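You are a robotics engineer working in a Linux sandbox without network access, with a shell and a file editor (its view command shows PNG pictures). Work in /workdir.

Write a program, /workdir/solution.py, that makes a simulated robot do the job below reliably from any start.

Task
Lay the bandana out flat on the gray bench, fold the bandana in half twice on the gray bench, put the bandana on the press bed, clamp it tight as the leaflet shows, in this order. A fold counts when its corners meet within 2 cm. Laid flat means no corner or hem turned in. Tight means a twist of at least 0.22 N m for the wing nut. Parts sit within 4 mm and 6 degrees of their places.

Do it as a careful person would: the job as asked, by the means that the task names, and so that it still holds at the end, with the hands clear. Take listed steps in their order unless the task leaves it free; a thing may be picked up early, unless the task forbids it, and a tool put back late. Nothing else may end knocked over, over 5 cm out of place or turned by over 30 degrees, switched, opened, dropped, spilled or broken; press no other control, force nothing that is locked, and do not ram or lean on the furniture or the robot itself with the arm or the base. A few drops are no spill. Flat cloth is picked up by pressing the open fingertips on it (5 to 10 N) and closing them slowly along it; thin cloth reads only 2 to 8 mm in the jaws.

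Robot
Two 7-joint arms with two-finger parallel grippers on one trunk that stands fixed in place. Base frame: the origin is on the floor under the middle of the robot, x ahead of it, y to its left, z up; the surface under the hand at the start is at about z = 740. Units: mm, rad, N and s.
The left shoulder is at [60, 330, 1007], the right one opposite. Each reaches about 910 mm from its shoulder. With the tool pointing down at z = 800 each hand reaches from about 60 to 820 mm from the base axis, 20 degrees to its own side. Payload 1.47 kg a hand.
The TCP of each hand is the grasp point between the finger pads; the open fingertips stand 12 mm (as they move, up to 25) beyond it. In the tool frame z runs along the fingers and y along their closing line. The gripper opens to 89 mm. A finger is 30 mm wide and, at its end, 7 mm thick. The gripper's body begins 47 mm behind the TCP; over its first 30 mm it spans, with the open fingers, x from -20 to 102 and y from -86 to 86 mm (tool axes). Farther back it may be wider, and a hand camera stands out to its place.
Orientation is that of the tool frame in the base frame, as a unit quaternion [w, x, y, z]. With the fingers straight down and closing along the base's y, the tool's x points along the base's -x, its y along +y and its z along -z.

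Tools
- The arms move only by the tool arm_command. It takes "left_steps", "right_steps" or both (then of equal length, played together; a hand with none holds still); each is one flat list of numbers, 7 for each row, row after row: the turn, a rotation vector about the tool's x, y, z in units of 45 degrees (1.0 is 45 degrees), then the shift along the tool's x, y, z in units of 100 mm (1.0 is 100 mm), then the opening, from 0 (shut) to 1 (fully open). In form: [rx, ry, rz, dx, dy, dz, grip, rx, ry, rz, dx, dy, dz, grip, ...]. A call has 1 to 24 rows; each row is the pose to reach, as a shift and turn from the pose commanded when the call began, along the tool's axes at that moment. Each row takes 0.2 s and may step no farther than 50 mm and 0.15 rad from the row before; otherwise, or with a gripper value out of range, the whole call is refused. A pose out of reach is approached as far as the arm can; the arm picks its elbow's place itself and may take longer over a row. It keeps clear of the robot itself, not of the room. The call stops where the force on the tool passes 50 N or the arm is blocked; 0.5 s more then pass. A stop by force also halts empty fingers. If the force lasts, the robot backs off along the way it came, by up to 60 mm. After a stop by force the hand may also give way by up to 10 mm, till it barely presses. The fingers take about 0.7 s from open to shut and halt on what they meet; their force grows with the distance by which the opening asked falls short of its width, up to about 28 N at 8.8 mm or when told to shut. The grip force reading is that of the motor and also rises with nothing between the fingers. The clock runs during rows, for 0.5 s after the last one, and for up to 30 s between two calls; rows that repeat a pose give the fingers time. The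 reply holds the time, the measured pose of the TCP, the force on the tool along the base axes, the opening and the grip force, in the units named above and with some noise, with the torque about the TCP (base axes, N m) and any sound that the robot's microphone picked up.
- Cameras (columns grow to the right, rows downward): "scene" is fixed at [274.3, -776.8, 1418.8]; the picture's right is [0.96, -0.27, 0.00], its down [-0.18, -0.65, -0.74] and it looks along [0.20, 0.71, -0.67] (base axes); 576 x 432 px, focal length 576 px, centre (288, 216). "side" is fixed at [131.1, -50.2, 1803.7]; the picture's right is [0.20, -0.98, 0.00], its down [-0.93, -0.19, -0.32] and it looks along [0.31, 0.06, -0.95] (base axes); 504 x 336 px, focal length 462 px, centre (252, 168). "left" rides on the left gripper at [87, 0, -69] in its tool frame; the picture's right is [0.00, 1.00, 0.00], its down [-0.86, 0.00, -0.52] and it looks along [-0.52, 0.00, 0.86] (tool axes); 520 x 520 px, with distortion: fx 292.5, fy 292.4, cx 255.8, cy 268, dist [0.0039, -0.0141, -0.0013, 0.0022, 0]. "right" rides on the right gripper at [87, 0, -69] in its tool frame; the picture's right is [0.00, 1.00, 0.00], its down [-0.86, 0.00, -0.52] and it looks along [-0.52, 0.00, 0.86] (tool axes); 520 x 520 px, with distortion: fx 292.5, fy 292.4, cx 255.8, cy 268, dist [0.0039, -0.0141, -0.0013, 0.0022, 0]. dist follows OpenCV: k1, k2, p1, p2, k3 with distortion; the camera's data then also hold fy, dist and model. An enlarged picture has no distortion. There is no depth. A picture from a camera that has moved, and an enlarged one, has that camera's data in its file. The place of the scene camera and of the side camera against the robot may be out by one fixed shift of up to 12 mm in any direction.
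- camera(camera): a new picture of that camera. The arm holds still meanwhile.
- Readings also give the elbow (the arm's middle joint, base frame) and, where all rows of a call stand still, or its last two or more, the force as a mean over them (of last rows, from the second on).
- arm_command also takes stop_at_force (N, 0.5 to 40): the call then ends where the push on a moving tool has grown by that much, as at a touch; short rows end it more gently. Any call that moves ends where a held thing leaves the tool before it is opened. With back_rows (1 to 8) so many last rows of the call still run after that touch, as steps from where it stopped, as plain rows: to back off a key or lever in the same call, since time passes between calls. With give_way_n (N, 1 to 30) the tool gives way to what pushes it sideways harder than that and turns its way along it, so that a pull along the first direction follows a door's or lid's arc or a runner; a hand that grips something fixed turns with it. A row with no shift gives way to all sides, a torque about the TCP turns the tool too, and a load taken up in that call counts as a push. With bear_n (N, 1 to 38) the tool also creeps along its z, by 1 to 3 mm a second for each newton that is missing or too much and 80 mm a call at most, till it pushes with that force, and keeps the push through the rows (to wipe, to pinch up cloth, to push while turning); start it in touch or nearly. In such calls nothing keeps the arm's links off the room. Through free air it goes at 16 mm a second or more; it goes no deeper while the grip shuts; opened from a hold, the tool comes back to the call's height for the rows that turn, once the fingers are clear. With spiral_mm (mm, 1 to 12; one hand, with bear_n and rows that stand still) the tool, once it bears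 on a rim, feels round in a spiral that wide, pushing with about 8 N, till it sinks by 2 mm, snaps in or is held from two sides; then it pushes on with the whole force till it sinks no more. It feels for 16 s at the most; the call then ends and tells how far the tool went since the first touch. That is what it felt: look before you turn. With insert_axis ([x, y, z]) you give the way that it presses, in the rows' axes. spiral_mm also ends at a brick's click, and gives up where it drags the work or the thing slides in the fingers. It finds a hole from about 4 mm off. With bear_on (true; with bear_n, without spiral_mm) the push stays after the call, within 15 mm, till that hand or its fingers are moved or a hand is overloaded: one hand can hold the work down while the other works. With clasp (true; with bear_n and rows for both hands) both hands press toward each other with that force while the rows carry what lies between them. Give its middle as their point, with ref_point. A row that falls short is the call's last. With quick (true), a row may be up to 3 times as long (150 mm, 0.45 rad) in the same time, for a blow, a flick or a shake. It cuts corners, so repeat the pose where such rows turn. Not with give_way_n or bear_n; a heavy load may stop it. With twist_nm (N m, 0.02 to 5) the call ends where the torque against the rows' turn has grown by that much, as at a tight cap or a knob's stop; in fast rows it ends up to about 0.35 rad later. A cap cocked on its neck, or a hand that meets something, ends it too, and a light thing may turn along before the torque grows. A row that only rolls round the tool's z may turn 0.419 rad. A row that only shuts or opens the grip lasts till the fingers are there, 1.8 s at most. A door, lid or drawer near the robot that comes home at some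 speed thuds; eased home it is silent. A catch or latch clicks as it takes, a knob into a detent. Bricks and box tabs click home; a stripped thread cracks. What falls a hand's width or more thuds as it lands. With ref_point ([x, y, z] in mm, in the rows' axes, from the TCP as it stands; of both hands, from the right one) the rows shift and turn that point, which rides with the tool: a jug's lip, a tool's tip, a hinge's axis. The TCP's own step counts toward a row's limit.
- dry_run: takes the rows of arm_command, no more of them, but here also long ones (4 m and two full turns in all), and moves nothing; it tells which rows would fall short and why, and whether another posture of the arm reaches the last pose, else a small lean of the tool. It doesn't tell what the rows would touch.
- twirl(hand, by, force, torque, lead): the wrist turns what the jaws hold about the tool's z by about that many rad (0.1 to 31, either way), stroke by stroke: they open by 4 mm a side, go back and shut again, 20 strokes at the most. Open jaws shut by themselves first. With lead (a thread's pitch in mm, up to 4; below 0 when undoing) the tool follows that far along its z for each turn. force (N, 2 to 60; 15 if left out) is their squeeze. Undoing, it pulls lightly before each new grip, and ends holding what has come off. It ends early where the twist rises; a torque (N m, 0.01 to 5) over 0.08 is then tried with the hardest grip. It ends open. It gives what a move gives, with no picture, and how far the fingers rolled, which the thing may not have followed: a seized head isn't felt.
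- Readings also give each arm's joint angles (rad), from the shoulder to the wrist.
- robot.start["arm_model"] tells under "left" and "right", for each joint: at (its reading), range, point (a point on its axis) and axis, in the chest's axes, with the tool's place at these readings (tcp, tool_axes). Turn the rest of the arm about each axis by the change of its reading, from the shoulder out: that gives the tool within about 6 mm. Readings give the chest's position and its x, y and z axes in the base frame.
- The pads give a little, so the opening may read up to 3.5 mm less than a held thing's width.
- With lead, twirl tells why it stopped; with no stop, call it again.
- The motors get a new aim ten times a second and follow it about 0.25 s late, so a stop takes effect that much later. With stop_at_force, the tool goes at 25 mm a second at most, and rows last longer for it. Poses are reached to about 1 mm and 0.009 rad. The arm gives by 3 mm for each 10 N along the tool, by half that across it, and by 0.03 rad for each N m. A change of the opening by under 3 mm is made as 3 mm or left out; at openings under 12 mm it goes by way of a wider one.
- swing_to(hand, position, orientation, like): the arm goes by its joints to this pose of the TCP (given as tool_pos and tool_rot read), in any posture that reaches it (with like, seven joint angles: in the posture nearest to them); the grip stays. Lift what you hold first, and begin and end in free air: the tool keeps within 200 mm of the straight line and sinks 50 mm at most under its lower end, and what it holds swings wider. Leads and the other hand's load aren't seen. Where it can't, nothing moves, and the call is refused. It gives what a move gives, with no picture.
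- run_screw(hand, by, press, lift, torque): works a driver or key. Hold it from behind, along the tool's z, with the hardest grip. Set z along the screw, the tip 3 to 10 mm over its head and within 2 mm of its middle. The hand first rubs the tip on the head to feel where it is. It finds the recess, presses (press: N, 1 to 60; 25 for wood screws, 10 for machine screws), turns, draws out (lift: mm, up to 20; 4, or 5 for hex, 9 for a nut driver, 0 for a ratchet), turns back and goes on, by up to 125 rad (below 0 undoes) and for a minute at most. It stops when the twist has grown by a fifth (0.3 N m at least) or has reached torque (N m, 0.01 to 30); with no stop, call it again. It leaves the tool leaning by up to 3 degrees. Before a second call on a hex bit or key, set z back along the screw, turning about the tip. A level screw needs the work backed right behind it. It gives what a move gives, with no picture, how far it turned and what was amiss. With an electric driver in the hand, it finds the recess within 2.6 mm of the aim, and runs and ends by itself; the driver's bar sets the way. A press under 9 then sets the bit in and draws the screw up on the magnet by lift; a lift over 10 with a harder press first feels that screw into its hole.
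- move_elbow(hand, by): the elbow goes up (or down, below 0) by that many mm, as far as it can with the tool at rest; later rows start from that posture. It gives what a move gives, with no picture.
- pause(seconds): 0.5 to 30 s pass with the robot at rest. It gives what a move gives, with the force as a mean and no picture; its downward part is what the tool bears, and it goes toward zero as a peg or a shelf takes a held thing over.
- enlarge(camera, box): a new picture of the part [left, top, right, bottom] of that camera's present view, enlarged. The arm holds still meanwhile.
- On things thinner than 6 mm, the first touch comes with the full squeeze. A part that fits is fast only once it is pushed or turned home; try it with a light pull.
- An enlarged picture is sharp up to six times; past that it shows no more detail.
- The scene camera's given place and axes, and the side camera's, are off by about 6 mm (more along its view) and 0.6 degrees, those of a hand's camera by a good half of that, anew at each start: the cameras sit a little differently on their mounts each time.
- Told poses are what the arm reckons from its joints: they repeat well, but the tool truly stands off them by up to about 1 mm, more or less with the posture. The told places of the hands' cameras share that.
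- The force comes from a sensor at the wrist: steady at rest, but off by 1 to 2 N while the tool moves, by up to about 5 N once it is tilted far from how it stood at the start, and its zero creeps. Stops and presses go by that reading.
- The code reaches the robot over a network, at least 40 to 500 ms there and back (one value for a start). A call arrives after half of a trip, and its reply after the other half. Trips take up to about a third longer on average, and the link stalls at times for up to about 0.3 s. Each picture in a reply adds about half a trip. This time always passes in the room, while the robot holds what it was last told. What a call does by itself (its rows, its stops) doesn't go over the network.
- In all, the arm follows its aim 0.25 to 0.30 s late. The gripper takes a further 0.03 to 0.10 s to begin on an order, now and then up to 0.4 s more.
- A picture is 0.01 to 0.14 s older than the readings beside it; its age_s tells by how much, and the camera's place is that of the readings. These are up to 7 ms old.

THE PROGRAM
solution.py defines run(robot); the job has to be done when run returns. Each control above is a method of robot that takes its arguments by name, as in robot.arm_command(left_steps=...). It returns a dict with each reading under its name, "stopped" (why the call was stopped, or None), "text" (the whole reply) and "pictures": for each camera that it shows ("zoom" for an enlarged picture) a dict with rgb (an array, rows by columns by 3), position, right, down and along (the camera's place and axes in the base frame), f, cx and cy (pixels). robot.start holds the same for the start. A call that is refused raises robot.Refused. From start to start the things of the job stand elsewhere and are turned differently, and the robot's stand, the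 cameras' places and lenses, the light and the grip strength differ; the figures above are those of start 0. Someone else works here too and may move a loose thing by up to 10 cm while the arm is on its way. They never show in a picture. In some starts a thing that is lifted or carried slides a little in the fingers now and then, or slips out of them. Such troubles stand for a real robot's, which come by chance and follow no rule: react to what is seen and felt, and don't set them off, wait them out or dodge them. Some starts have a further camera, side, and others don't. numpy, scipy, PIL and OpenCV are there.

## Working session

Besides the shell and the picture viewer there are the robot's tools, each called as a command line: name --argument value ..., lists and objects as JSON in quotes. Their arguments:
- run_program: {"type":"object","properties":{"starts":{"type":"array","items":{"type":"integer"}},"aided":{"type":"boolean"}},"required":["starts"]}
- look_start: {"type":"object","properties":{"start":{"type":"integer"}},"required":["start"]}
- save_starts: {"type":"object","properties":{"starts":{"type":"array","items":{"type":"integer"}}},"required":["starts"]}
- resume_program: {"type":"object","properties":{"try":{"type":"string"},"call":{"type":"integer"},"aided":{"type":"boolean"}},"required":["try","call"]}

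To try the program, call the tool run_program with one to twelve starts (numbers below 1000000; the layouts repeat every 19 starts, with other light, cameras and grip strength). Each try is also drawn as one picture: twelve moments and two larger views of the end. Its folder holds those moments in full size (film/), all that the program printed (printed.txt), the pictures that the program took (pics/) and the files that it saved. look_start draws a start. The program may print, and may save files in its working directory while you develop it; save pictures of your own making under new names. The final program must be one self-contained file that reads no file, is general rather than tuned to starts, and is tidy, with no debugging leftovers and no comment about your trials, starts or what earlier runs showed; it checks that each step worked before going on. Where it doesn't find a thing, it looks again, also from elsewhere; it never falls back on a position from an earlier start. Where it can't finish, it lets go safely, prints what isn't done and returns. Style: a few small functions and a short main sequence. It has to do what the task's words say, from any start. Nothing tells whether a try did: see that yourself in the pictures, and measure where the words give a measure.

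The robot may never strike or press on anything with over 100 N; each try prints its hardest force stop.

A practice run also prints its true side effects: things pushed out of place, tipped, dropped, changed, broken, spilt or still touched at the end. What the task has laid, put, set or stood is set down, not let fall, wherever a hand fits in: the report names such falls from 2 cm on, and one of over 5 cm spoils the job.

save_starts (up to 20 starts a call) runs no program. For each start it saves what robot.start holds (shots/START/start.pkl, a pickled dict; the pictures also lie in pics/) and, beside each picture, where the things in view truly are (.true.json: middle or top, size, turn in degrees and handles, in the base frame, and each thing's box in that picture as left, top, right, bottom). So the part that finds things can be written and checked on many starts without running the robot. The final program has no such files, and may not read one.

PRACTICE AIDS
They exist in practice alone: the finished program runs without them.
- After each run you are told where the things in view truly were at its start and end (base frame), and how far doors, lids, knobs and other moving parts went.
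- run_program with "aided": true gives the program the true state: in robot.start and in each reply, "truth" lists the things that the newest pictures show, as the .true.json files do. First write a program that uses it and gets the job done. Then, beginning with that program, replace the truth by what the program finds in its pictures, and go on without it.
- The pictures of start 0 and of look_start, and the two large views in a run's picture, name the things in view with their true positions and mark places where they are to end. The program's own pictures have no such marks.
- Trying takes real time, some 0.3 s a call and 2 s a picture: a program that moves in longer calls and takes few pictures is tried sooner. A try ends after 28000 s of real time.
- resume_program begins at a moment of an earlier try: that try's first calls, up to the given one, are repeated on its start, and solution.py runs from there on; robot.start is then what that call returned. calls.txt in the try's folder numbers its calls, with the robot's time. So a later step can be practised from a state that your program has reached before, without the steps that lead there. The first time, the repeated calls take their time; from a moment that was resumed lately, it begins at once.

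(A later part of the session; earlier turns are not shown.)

```bash
cd /workdir && sed -n 278,352p src/c_cloth.py; cat src/f_main.py; cat src/z_debug.py
```

```text
def gather(yard, h, sheet):
    """Takes the cloth by its middle, wherever it lies, and brings it to the free bench."""
    xy = sheet.outline.mean(0)
    if pinch(yard.arms, {h: pose(xy, BENCH, 90 * SIDE[h], 60)}, xy + [1, 0], yard.floor(xy)):
        return trail(yard, h)
    let_go(yard.arms, [h])


def side_by_side(middle, span, direction, z, yaws):
    return {h: pose(middle + SIDE[h] * span / 2 * way(direction), z, yaws[h], 0) for h in HANDS}


def leads_away(places, centre):
    """Whether cloth held at a left and a right place keeps its face up when it is drawn away from the robot."""
    return (np.mean(places, axis=0) - centre) @ way(heading(places[0] - places[1]) - 90) > -15


def grips_for(yard, places, ridges, centre, opening=44):
    """Poses for pinching two places at once, with the most room between the arms; None if there is too little."""
    arms, options = yard.arms, []
    for order in ((0, 1), (1, 0)):
        direction = nearest(heading(places[order[0]] - places[order[1]]), 90, 360)
        if not -25 < direction < 205:
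            continue
        choices = [[pose(places[k], BENCH, y, opening) for y in yaws_along(arms, h, places[k], ridges[k])
                    if abs(y - direction + 90 - 180 * SIDE[h]) < 160] for h, k in zip(HANDS, order)]
        for left, right in ((a, b) for a in choices[0] for b in choices[1]):
            if yard.has_room('left', left) and yard.has_room('right', right):
                grips = {'left': left, 'right': right}
                outward = (way(right[3]) - way(left[3])) @ unit(left[:2] - right[:2])
                lean = sum(abs(arms.chain[h].leaning(p)[4:6]) @ [3, 20] for h, p in grips.items())
                gap = arms.gap(grips)
                options.append((min(gap, 60) + 10 * outward - lean + 30 * leads_away([left[:2], right[:2]], centre), gap, grips))
    options = [o for o in options if o[1] > 5]
    return max(options, key=lambda o: o[0])[2] if options else None


def spread(yard, grips, centre):
    """Pinches two places, pulls the cloth taut between them and lays it down."""
    arms = yard.arms
    if not pinch(arms, grips, centre):
        return let_go(arms, HANDS)
    line = grips['left'][:2] - grips['right'][:2]
    middle, span, direction = (grips['left'][:2] + grips['right'][:2]) / 2, norm(line), nearest(heading(line), 90, 360)
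    ahead = np.array([1 if leads_away([grips[h][:2] for h in HANDS], centre) else -1, 0])
    yaws = {h: SIDE[h] * min([90, 270], key=lambda y: abs(SIDE[h] * y - 90 - grips[h][3] + direction)) for h in HANDS}
    hang, high = yard.middle - 60 * ahead, BENCH + 365
    legs = [side_by_side(middle + (hang - middle) * k, span - 15, direction + (90 - direction) * k, BENCH + 60 + (high - BENCH - 60) * k,
                         {h: grips[h][3] + (yaws[h] - grips[h][3]) * k for h in HANDS}) for k in (0, 0.33, 0.67, 1)]
    log('gaps', [round(arms.gap(l)) for l in legs], yaws, ahead)
    arms.travel(*legs)
    arms.travel(side_by_side(hang, 430, 90, high, yaws), stop_at_force=1.5)
    span = norm(arms.at['left'][:2] - arms.at['right'][:2]) - 4
    log('span', span)
    shake(arms, side_by_side(hang, span - 8, 90, high, yaws))
    held = holding(arms, HANDS)
    if len(held) < 2:
        arms.travel({h: yard.rest(h) for h in HANDS if h not in held})
        return held and trail(yard, held[0])
    lay_down(yard, span, yaws, ahead[0])


def lay_down(yard, span, yaws, sign):
    """Draws the hanging cloth out over the bench, away from the robot or toward it, and smooths the pinches out."""
    arms, skew = yard.arms, np.degrees(np.arccos(min(1, 340 / span)))
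    first = max(yard.edge - 50, 205) if sign > 0 else yard.far
    length = abs((yard.far if sign > 0 else yard.near) - first) - 32 - span / 2 * np.sin(np.radians(skew))

    def at(x, z, grip=0.0, lean=0.0):
        poses = side_by_side(np.array([first + sign * x, yard.middle[1]]), span, 90 - skew * np.clip(x / length * 1.3 - 0.3, 0, 1), BENCH + z, yaws)
        return {h: but(p, grip=grip, roll=lean * sign * way(p[3] + 90)[0]) for h, p in poses.items()}
    high = min(330, length + 20)
    arms.travel(at(0, high), at(0, high - 15), at(0, high - 30), at(20, high - 70), at(high - 110, 65), at(length - 27, 22, 0, 28), at(length - 45, 4, 0, 28), at(length - 45, 3), step=28)


# ---------------------------------------------------------------- the job

def stand_down(arms):
    """Lowers what a hand may still hold till it rests, lets go and lifts the hand clear."""
    for h in HANDS:
        try:
            if holding(arms, [h]) and arms.at[h][6] == 0:
                arms.touch(h, max(arms.at[h][2] - BENCH - 3, 1), 4, 5)
            let_go(arms, [h], min(arms.width[h] + 25, WIDE))
        except (Trouble, arms.robot.Refused) as reason:
            print('The %s hand could not be cleared: %s' % (h, reason))


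def run(robot):
    arms = Arms(robot)
    left_to_do = 'laying the bandana flat, folding it, putting it on the bed, clamping it'
    try:
        shop = persist(set_up, arms)
        persist(fold_bandana, Yard(arms, shop.goal(None)), tries=6)
        log('CLOTH DONE')
        left_to_do = 'clamping the bandana'
        build_press(shop)
        shop.hop('right', shop.rest('right'), 880)
        print('The bandana is folded and clamped.')
    except (Missing, Trouble, robot.Refused) as reason:
        print('Not done: %s (%s).' % (left_to_do, reason))
        stand_down(arms)

# ---- debug layer
import time as _t, pickle as _pk, traceback as _tb
np.set_printoptions(precision=1, suppress=True, linewidth=200)
def log(*a):
    with open('log.txt', 'a') as f: print(*a, file=f)
class Spy:
    def __init__(s, r): s.r = r; s.start = r.start; s.Refused = r.Refused; s.n = 0; s.capped = 0; s.truth = r.start.get('truth') or []; s.t0 = _t.time()
    def __getattr__(s, name):
        def call(**kw):
            try: r = getattr(s.r, name)(**kw)
            except s.r.Refused as e:
                log('REFUSED', name, e); raise
            s.n += 1
            if _t.time() - s.t0 > CAP and not getattr(s, 'capped', 0): s.capped = 1; raise SystemError('time cap')
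            hs = [h for h in HANDS if h + '_steps' in kw or kw.get('hand') == h]
            if r.get('pictures'):
                s.truth = r.get('truth') or []
                p = list(r['pictures'].values())[0]
                ok, jpg = cv2.imencode('.png', p['rgb'])
                _pk.dump(({**p, 'rgb': None}, s.truth, kw, jpg.tobytes() if False else None), open('p%03d.pkl' % s.n, 'wb'))
                cv2.imwrite('p%03d.png' % s.n, p['rgb'][..., ::-1])
                c = s.thing('bandana')
                log(s.n, 'pic', kw['camera'][0], )
            elif 'clock' in r:
                extra = [l for l in r['text'].split('\n') if not l.startswith(('left_', 'right_', 'chest', 'clock', 'left joints', 'right joints'))]
                opt = {k: v for k, v in kw.items() if k not in ('left_steps', 'right_steps', 'position', 'orientation', 'like', 'hand')}
                log(s.n, name[:5], r['clock'], '%ds' % (_t.time() - s.t0), opt or '', *[f"{h[0]}{r[h+'_tool_pos']} F{r[h+'_wrist_force']} T{r[h+'_torque'][2]} w{r[h+'_width']} q{np.round(r[h+'_joint angles'],1)[[1,2,6]]} e{int(r[h+'_elbow'][2])}" for h in hs], ' | '.join(extra)[:200])
            return r
        return call
    def thing(s, name): return [t for t in s.truth if t['name'] == name]
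DEBUG_CLOTH = True
CAP = 1500
def dump(name, img): cv2.imwrite(name + '.png', np.clip(img, 0, 255).astype(np.uint8)[..., ::-1])
def show_cloth(yard, sheet, found=(), grips=None, tag='c'):
    plan, spy, outline = sheet.plan, yard.arms.robot, sheet.outline
    im = np.ascontiguousarray(plan.rgb.clip(0, 255).astype(np.uint8)); px = lambda p: tuple(np.int32(np.round((np.array(p[:2]) - plan.origin) * plan.scale)).tolist())
    for p in outline[::3]: cv2.circle(im, px(p), 0, (0, 0, 255), -1)
    for c in found:
        cv2.circle(im, px(c.xy), 5, (0, 255, 0), 1); cv2.putText(im, '%.1f' % c.score, px(c.xy - 22 * c.inward - [12, -4]), 0, 0.6, (0, 255, 0), 2)
    for h, p in (grips or {}).items(): cv2.line(im, px(p[:2] - 15 * way(p[3])), px(p[:2] + 15 * way(p[3])), (255, 0, 255), 3); cv2.putText(im, h[0], px(p[:2] - 40 * way(p[3])), 0, 0.7, (255, 0, 255), 2)
    t = spy.thing('bandana')
    for k, p in enumerate(t[0]['own_corners'] if t else []):
        q = plan.picture.on_level(plan.picture.pixel(p), plan.z)
        cv2.circle(im, px(q), 3, (255, 0, 0), -1); cv2.putText(im, str(k), px(q + [5, 5]), 0, 0.5, (255, 0, 0), 1)
    cv2.putText(im, '%s %.2f' % (getattr(yard, 'how', ''), area(outline) / CLOTH ** 2), (400, 560), 0, 1, (255, 255, 0), 2); yard.how = ''; dump('%s%03d' % (tag, spy.n), im[70:-70, 70:-70])
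    _pk.dump((outline, t), open('%s%03d.pkl' % (tag, spy.n), 'wb'))
MODEL = {'left': {'at': [1.24826, -0.57561, -0.84317, 2.17608, -0.42534, 1.38771, -2.56773], 'range': [[-3.05433, 3.05433], [-2.02458, 2.05949], [-3.05433, 3.05433], [-0.05236, 3.15905], [-3.05433, 3.05433], [-1.65806, 3.10669], [-3.05433, 3.05433]], 'point': [[60.0, 330.0, 0.0], [60.0, 330.0, 0.0], [9.5, 481.3, 245.8], [55.9, 465.9, 264.8], [366.9, 302.9, 272.7], [366.9, 302.9, 272.7], [430.8, 261.5, 175.9]], 'axis': [[0.0, 0.0, -1.0], [0.9485, 0.3169, 0.0], [0.1725, -0.5163, -0.8389], [0.4323, 0.8049, -0.4065], [-0.826, 0.5343, 0.1796], [0.543, 0.8397, -0.0006], [-0.0018, 0.0019, 1.0]], 'slides': [False, False, False, False, False, False, False], 'tcp': [431.1, 261.2, 26.1], 'tool_axes': [[-1.0, 0.0002, -0.0018], [0.0002, 1.0, -0.0019], [0.0018, -0.0019, -1.0]]}, 'right': {'at': [0.97442, -0.18151, -0.45326, 1.96524, -0.08133, 1.34094, -2.59618], 'range': [[-3.05433, 3.05433], [-2.02458, 2.05949], [-3.05433, 3.05433], [-0.05236, 3.15905], [-3.05433, 3.05433], [-1.65806, 3.10669], [-3.05433, 3.05433]], 'point': [[60.0, -330.0, 0.0], [60.0, -330.0, 0.0], [30.3, -373.7, 288.2], [75.4, -348.3, 296.7], [378.7, -171.3, 293.8], [378.7, -171.3, 293.8], [443.6, -131.8, 196.8]], 'axis': [[0.0, 0.0, 1.0], [-0.8273, 0.5617, 0.0], [-0.1014, -0.1493, 0.9836], [-0.5019, 0.8613, 0.079], [0.832, 0.5058, -0.2281], [-0.5195, 0.8545, -0.0001], [-0.0002, -0.0003, -1.0]], 'slides': [False, False, False, False, False, False, False], 'tcp': [443.6, -131.8, 47.0], 'tool_axes': [[-1.0, -0.0009, 0.0002], [-0.0009, 1.0, -0.0003], [-0.0002, -0.0003, -1.0]]}}
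real_run = run
def run(robot):
    if 'arm_model' not in robot.start: robot.start['arm_model'] = MODEL
    try: job(Spy(robot))
    except Exception: log(_tb.format_exc()); print('exception, see log')
def resumed(robot):
    arms = Arms(robot)
    p = arms.at['left']; cam = p[:3] + axes(p) @ LENS
    press = np.array([cam[0] + 15, cam[1] - 310])
    yard = Yard(arms, press); log('press', press)
    return arms, yard
def corner_log(tag, spy):
    t = spy.thing('bandana')
    if t:
        c = np.array(t[0]['own_corners']); d = np.linalg.norm(c[:, None] - c[None], axis=2)
        log('CORNERS', tag, np.int32(c).tolist(), 'd01 %.0f d23 %.0f d03 %.0f d12 %.0f max %.0f top %.0f open %.2f' % (d[0, 1], d[2, 3], d[0, 3], d[1, 2], d.max(), t[0]['top_z'], t[0]['lies_open']), np.int32(t[0]['centre']))
STARTS = {0: [431, 261], 1: [446, 346], 2: [438, 468], 3: [403, 229], 4: [389, 366], 5: [427, 414], 6: [427, 425], 7: [430, 444], 8: [412, 491], 9: [436, 470], 10: [391, 248], 11: [484, 371], 12: [487, 400], 13: [472, 362], 14: [476, 242], 15: [396, 239], 16: [483, 420], 17: [503, 266], 18: [366, 282]}
def which(robot): return min(STARTS, key=lambda i: norm(np.array(STARTS[i]) - robot.start['left_tool_pos'][:2]))
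def truth_log(spy, name):
    log('TRUTH', name, [(t['centre'], t['yaw'], t['tilt']) for t in spy.thing(name)])
def clear_cloth(arms, press):
    yard = Yard(arms, press); xy = yard.look().mean(0)
    arms.travel({'left': yard.rest('left')})
    arms.go('right', pose(xy, 900, -180, WIDE), pose(xy, 830, -180, WIDE)); arms.touch('right', 95, 8, 4); arms.grip('right', 0, 0)
    arms.go('right', pose(xy, 1150, -180, 0), pose(press + [-20, -290], 1150, -180, 0), pose(press + [-20, -290], 780, -180, 0), pose(press + [-20, -290], 780, -180, WIDE))
    arms.grip('right', WIDE, WIDE); arms.go('right', but(arms.at['right'], z=950))
def begin(robot):
    arms = Arms(robot)
    for h in HANDS: arms.swing(h, pose((420, 300 * SIDE[h]), 1050, 180 * SIDE[h], WIDE))
    press, ang = find_press(arms); log('press', press, ang)
    return arms, press, ang
```

```bash
cd /workdir && cat src/a_base.py
```

```text
import cv2
import numpy as np
from scipy.spatial.transform import Rotation

BENCH, BED, STUD_TOP = 740.0, 756.0, 825.0
CLOTH, STUDS_APART, PITCH = 330.0, 280.0, 1.25
TIP = 25.0                      # shut fingertips beyond the TCP
WIDE = 89.0
ROUNDS = 40                     # how often the cloth may be taken up to get it flat
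HANDS = ('left', 'right')
SIDE = {'left': 1, 'right': -1}
LENS = np.array([87.0, 0.0, -69.0 - TIP])


class Trouble(Exception):
    """A step did not work out."""


class Missing(Exception):
    """The job cannot go on."""


def persist(step, *args, tries=3):
    """Runs a step, and again after a trouble."""
    for _ in range(tries):
        try:
            return step(*args)
        except Trouble as trouble:
            print('Setback:', trouble)
            log('TROUBLE', trouble)
            reason = trouble
    raise Missing(reason)


# ---------------------------------------------------------------- geometry

def norm(v):
    return float(np.linalg.norm(v))


def unit(v):
    return np.asarray(v, float) / max(norm(v), 1e-9)


def heading(v):
    return float(np.degrees(np.arctan2(v[1], v[0])))


def way(deg):
    return np.array([np.cos(np.radians(deg)), np.sin(np.radians(deg))])


def nearest(angle, ref, period=180):
    return ref + (angle - ref + period / 2) % period - period / 2


def pose(xy, z, yaw, grip, tilt=0.0, roll=0.0):
    """Place of the shut fingertips. Yaw 0 has the camera toward the robot, tilt below 0 raises it."""
    return np.array([xy[0], xy[1], z, yaw, tilt, roll, grip], float)


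def axes(p):
    return Rotation.from_euler('ZYX', [p[3], -p[4], p[5]], degrees=True).as_matrix() @ np.diag([-1.0, 1.0, -1.0])


def but(p, dz=0.0, **values):
    p = np.array(p, float)
    for name, value in values.items():
        p[{'xy': slice(0, 2), 'xyz': slice(0, 3), 'z': 2, 'yaw': 3, 'tilt': 4, 'roll': 5, 'grip': 6}[name]] = value
    p[2] += dz
    return p


def view_pose(xy, height, yaw, grip=WIDE, tilt=-13.0):
    """The pose whose camera stands that high over a point of the bench."""
    p = pose(xy, BENCH + height, yaw, grip, tilt)
    p[:3] -= axes(p) @ LENS
    return p


def rise(opening):
    """How far open fingertips stand back from shut ones."""
    return float(np.interp(opening, [0, 24, 44, 60, 76, 89], [0, 0.5, 2.5, 5, 9, 13]))


# ---------------------------------------------------------------- the arms

class Chain:
    """Kinematics of one arm."""

    def __init__(self, model, chest):
        self.at, self.range = np.array(model['at']), np.array(model['range'])
        self.points, self.tcp = np.array(model['point']) + chest, np.array(model['tcp']) + chest
        self.axes = np.array([unit(a) for a in model['axis']])
        self.tool = Rotation.from_matrix(np.array(model['tool_axes']).T).as_matrix()
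        self.tcp, self.shoulder = self.tcp + TIP * self.tool[:, 2], self.points[0]

    def forward(self, q):
        rot, shift, points, axs = np.eye(3), np.zeros(3), [], []
        for axis, point, angle in zip(self.axes, self.points, q - self.at):
            points.append(rot @ point + shift)
            axs.append(rot @ axis)
            step = cv2.Rodrigues(axis * angle)[0]
            shift, rot = shift + rot @ (point - step @ point), rot @ step
        return rot @ self.tcp + shift, rot @ self.tool, np.array(points), np.array(axs)

    def posture(self, p):
        """Joint angles with the elbow up for a pose, or None."""
        goal, weight = axes(p), np.array([1, 1, 0.05, 1, 1, 1, 1])
        q = np.array([np.radians(heading(p[:3] - 250 * goal[:, 2] - self.points[0])) * self.axes[0][2], 0.3, 0, 2, 0, 0.85, 0])
        _, rot, _, axs = self.forward(q)
        q[6] = cv2.Rodrigues(goal @ rot.T)[0].ravel() @ axs[6]
        for _ in range(30):
            pos, rot, points, axs = self.forward(q)
            error = np.r_[(p[:3] - pos) / 300, cv2.Rodrigues(goal @ rot.T)[0].ravel()]
            if norm(error) < 2e-3:
                return q
            jac = np.vstack([np.cross(axs, pos - points).T / 300, axs.T]) * weight
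            dq = weight * (jac.T @ np.linalg.solve(jac @ jac.T + 1e-3 * np.eye(6), error))
            q = q + dq * min(1, 0.5 / abs(dq).max())
            q[6] = nearest(q[6], 0, 2 * np.pi)
            q[:6] = np.clip(q[:6], self.range[:6, 0] + 0.05, self.range[:6, 1] - 0.05)
        return None

    def stretch(self, p):
        """Distance from the shoulder to the wrist."""
        along = axes(p)[:, 2]
        arm = p[:3] - (247 + TIP) * along - self.shoulder
        return norm(arm - 76 * unit(arm - (arm @ along) * along))

    def leaning(self, p):
        """The pose, leant just enough to come within reach."""
        out = heading(p[:3] - self.shoulder) - p[3]
        sign = 1 if self.stretch(p) > 400 else -1
        for lean in range(0, 48, 2):
            leant = p + sign * lean * np.r_[0, 0, 0, 0, way(out), 0]
            if 158 < self.stretch(leant) < 632:
                break
        return leant

    def body(self, p):
        """Balls that cover the arm and the hand, as middles and radii."""
        q = self.posture(p)
        if q is None:
            raise Trouble('a pose is out of reach')
        points, rot = self.forward(q)[2], axes(p)
        links = [(points[3], points[4], 55), (points[4], points[6], 50), (points[6], p[:3] - 110 * rot[:, 2], 55),
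                 (p[:3] - 110 * rot[:, 2], p[:3] - 20 * rot[:, 2], 35), (p[:3] - 130 * rot[:, 2], p[:3] + rot @ (LENS + [10, 0, -10]), 30)]
        return np.array([np.r_[a + (b - a) * k, radius] for a, b, radius in links for k in np.linspace(0, 1, 6)])


class Arms:
    """Moves the hands through poses and keeps their readings."""

    def __init__(self, robot):
        self.robot = robot
        chest = np.array(robot.start['chest position'])
        self.chain = {h: Chain(robot.start['arm_model'][h], chest) for h in HANDS}
        self.at = {h: pose((0, 0), 0, 180 * SIDE[h], WIDE) for h in HANDS}
        self.rot, self.width, self.force, self.torque = {}, {}, {}, {}
        self.lens_shift = {h: np.zeros(3) for h in HANDS}
        self.take(robot.start)

    def take(self, reply):
        """Notes a reply. Rows count from the pose commanded, so a reading close to it corrects it only in part."""
        for h in HANDS:
            w, x, y, z = reply[h + '_tool_rot']
            rot = Rotation.from_quat([x, y, z, w]).as_matrix()
            yaw, pitch, roll = Rotation.from_matrix(rot @ np.diag([-1.0, 1.0, -1.0])).as_euler('ZYX', degrees=True)
            told = but(self.at[h], xyz=reply[h + '_tool_pos'] + TIP * rot[:, 2], yaw=nearest(yaw, self.at[h][3], 360), tilt=-pitch, roll=roll)
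            close = abs(told - self.at[h]).max() < 1.6 and not reply.get('stopped')
            self.at[h] = but(told + 0.7 * close * (self.at[h] - told), z=told[2])
            self.rot[h], self.width[h] = axes(self.at[h]), reply[h + '_width']
            self.force[h], self.torque[h] = np.array(reply[h + '_wrist_force']), np.array(reply[h + '_torque'])
        self.reply = reply
        return reply

    def row(self, h, p):
        turn = Rotation.from_matrix(self.rot[h].T @ axes(p)).as_rotvec() / (np.pi / 4)
        shift = self.rot[h].T @ (p[:3] - TIP * axes(p)[:, 2] - self.at[h][:3]) + [0, 0, TIP]
        return [*map(float, turn), *map(float, shift / 100), float(np.clip(p[6] / WIDE, 0, 1))]

    def divided(self, legs, step, turn):
        """Straight legs, each a dict of poses by hand, cut into rows."""
        now, rows = {h: self.at[h] for leg in legs for h in leg}, []
        for leg in legs:
            goal = {**now, **leg}
            count = int(np.ceil(max(1, *(max(norm((goal[h] - p)[:3]) / step, abs(goal[h] - p)[3:6].sum() / turn) for h, p in now.items()))))
            rows += [{h: but(p + (goal[h] - p) * i / count, grip=goal[h][6]) for h, p in now.items()} for i in range(1, count + 1)]
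            now = goal
        return rows

    def play(self, rows, **options):
        """Runs rows; tells whether they all ran."""
        rows = self.divided(rows, *np.array([45.5, 8.0]) * (3 if 'quick' in options else 1))
        while rows:
            count = next((i for i, row in enumerate(rows[:24]) if any(abs(p[3] - self.at[h][3]) > 165 for h, p in row.items())), 24)
            part, rows = rows[:count], rows[count:]
            steps = {h + '_steps': [v for row in part for v in self.row(h, row[h])] for h in part[0]}
            reply = self.robot.arm_command(**steps, **options)
            for h, p in part[-1].items():
                self.at[h] = p.copy()
            self.take(reply)
            if reply['stopped']:
                return False
            if 'bear_n' not in options and any(norm(self.at[h][:3] - p[:3]) > 25 or abs(self.at[h][3] - p[3]) > 12 for h, p in part[-1].items()):
                raise Trouble('a hand fell short of its goal')
        return True

    def travel(self, *legs, step=38.0, turn=6.5, **options):
        """Moves along straight legs, leaning the hands where they would not reach."""
        return self.play([{h: self.chain[h].leaning(p) for h, p in row.items()} for row in self.divided(legs, step, turn)], **options)

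    def go(self, h, *poses, **options):
        return self.travel(*({h: p} for p in poses), **options)

    def touch(self, h, depth, force=3.0, step=2.0):
        """Goes down till the hand, or what it holds, meets something; tells whether it did."""
        return not self.go(h, but(self.at[h], dz=-depth), step=step, stop_at_force=force)

    def grip(self, h, *openings):
        self.play([{h: but(self.at[h], grip=opening)} for opening in openings])

    def twist(self, h, stages, **options):
        """Runs stages of (degrees clockwise about the hand's own axis, degrees a row, sinking, opening); tells whether they all ran."""
        rows, angle, depth = [], 0.0, 0.0
        for degrees, step, sinking, opening in stages:
            count, depth = int(np.ceil(abs(degrees) / step)) or 1, depth + sinking
            rows += [[0, 0, (angle + degrees * k / count) / 45, 0, 0, depth / 100, opening / WIDE] for k in range(1, count + 1)]
            angle += degrees
        self.at[h] = but(self.at[h], yaw=self.at[h][3] - (min(r[2] for r in rows) + max(r[2] for r in rows)) * 22.5, grip=stages[-1][3])
        return not self.take(self.robot.arm_command(**{h + '_steps': [float(v) for row in rows for v in row]}, **options))['stopped']

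    def swing(self, h, p):
        """Goes by the joints to a pose, in the posture with the elbow up."""
        x, y, z, w = map(float, Rotation.from_matrix(axes(p)).as_quat())
        like = self.chain[h].posture(p)
        if like is None:
            raise Trouble('a pose is out of reach')
        try:
            reply = self.robot.swing_to(hand=h, position=list(map(float, p[:3] - TIP * axes(p)[:, 2])), orientation=[w, x, y, z], like=list(map(float, like)))
        except self.robot.Refused:
            return self.go(h, but(p, grip=self.at[h][6]))
        self.at[h] = but(p, grip=self.at[h][6])
        return not self.take(reply)['stopped']

    def straighten(self):
        """Rows let the elbows wander; this brings them back up where a hand stands high."""
        for h in HANDS:
            if self.at[h][2] > (890 if self.chain[h].stretch(self.at[h]) < 500 else 950) and abs(self.reply[h + '_joint angles'][2]) > 0.6:
                self.swing(h, self.at[h])

    def gap(self, poses):
        """Clearance between the two arms in these poses."""
        a, b = (self.chain[h].body(self.chain[h].leaning(poses.get(h, self.at[h]))) for h in HANDS)
        return (np.linalg.norm(a[:, None, :3] - b[None, :, :3], axis=2) - a[:, None, 3] - b[None, :, 3]).min()

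    def yaw_range(self, h, xy):
        middle = heading(np.asarray(xy)[:2] - self.chain[h].points[0][:2]) + 180 * SIDE[h]
        return middle - 160, middle + 160

    def picture(self, h, box=(0, 0, 520, 520)):
        picture = Picture(self.robot.enlarge(camera=h, box=[int(v) for v in box])['pictures']['zoom'])
        picture.place += self.rot[h] @ self.lens_shift[h]
        return picture

    def close_up(self, h, points, margin=6):
        """An enlarged picture that takes in these points."""
        seen = (np.asarray(points) - self.at[h][:3]) @ self.rot[h] - LENS
        pixels = 292 * np.c_[seen[:, 1], seen @ [-0.856, 0, -0.517]] / (seen @ [-0.517, 0, 0.856])[:, None] + [256, 268]
        half = np.clip(np.ptp(pixels, axis=0).max() / 2 + margin, 44, 260)
        middle = np.clip((pixels.min(0) + pixels.max(0)) / 2, half, 520 - half)
        return self.picture(h, np.r_[middle - half, middle + half])


# ---------------------------------------------------------------- pictures

class Picture:
    """A picture with its camera's place."""

    def __init__(self, data):
        self.rgb, self.place = data['rgb'], np.array(data['position'], float)
        self.rot = np.array([data['right'], data['down'], data['along']], float)
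        self.lens = np.array([[data['f'], 0, data['cx'] - 0.5], [0, data['f'], data['cy'] - 0.5], [0, 0, 1]])

    def pixel(self, points):
        seen = (np.asarray(points) - self.place) @ (self.lens @ self.rot).T
        return seen[..., :2] / seen[..., 2:]

    def ray(self, pixel):
        return unit(np.linalg.solve(self.lens @ self.rot, [pixel[0], pixel[1], 1.0]))

    def on_level(self, pixel, z):
        ray = self.ray(pixel)
        return (self.place + ray * (z - self.place[2]) / ray[2])[:2]


class Plan:
    """A picture redrawn to scale on a level plane; columns run along x, rows along y."""

    def __init__(self, picture, middle, half, z=BENCH, scale=1.0):
        self.picture, self.z, self.scale = picture, z, scale
        self.origin = np.asarray(middle, float)[:2] - half
        size = np.int32(np.ones(2) * half * 2 * scale)
        warp = picture.lens @ picture.rot @ np.c_[np.eye(3)[:, :2] / scale, np.r_[self.origin, z] - picture.place]
        flags = cv2.INTER_CUBIC | cv2.WARP_INVERSE_MAP
        self.rgb = cv2.warpPerspective(picture.rgb, warp, tuple(size), flags=flags).astype(np.float32)
        self.seen = cv2.warpPerspective(np.ones(picture.rgb.shape[:2], np.uint8), warp, tuple(size), flags=cv2.WARP_INVERSE_MAP) > 0
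        smooth = cv2.GaussianBlur(self.rgb, (0, 0), 1.0) + 3
        self.warmth, self.light = np.log(smooth[..., 0] / smooth[..., 2]), smooth.mean(axis=2)
        self.grid = self.xy(np.stack(np.meshgrid(np.arange(size[0]), np.arange(size[1])), axis=-1))

    def xy(self, pixels):
        return np.asarray(pixels, float) / self.scale + self.origin

    def index(self, xy):
        cols, rows = np.int32(np.round((np.asarray(xy)[..., :2] - self.origin) * self.scale)).T
        return np.clip(rows, 0, self.seen.shape[0] - 1), np.clip(cols, 0, self.seen.shape[1] - 1)

    def outlines(self, mask):
        found = cv2.findContours(mask.astype(np.uint8), cv2.RETR_EXTERNAL, cv2.CHAIN_APPROX_NONE)[0]
        return sorted((self.xy(c[:, 0]) for c in found), key=area, reverse=True)

    def fill(self, outline):
        return cv2.fillPoly(np.zeros(self.seen.shape, np.uint8), [np.int32(np.round((outline - self.origin) * self.scale))], 1) > 0


def area(outline):
    return cv2.contourArea(np.float32(outline))


def morph(mask, kind, size):
    return cv2.morphologyEx(mask.astype(np.uint8), kind, cv2.getStructuringElement(cv2.MORPH_ELLIPSE, (size, size))) > 0


def box_of(outline):
    """Middle, length, width and heading of the smallest box round an outline."""
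    middle, (a, b), angle = cv2.minAreaRect(np.float32(outline))
    return np.array(middle), max(a, b), min(a, b), angle if a >= b else angle + 90
```

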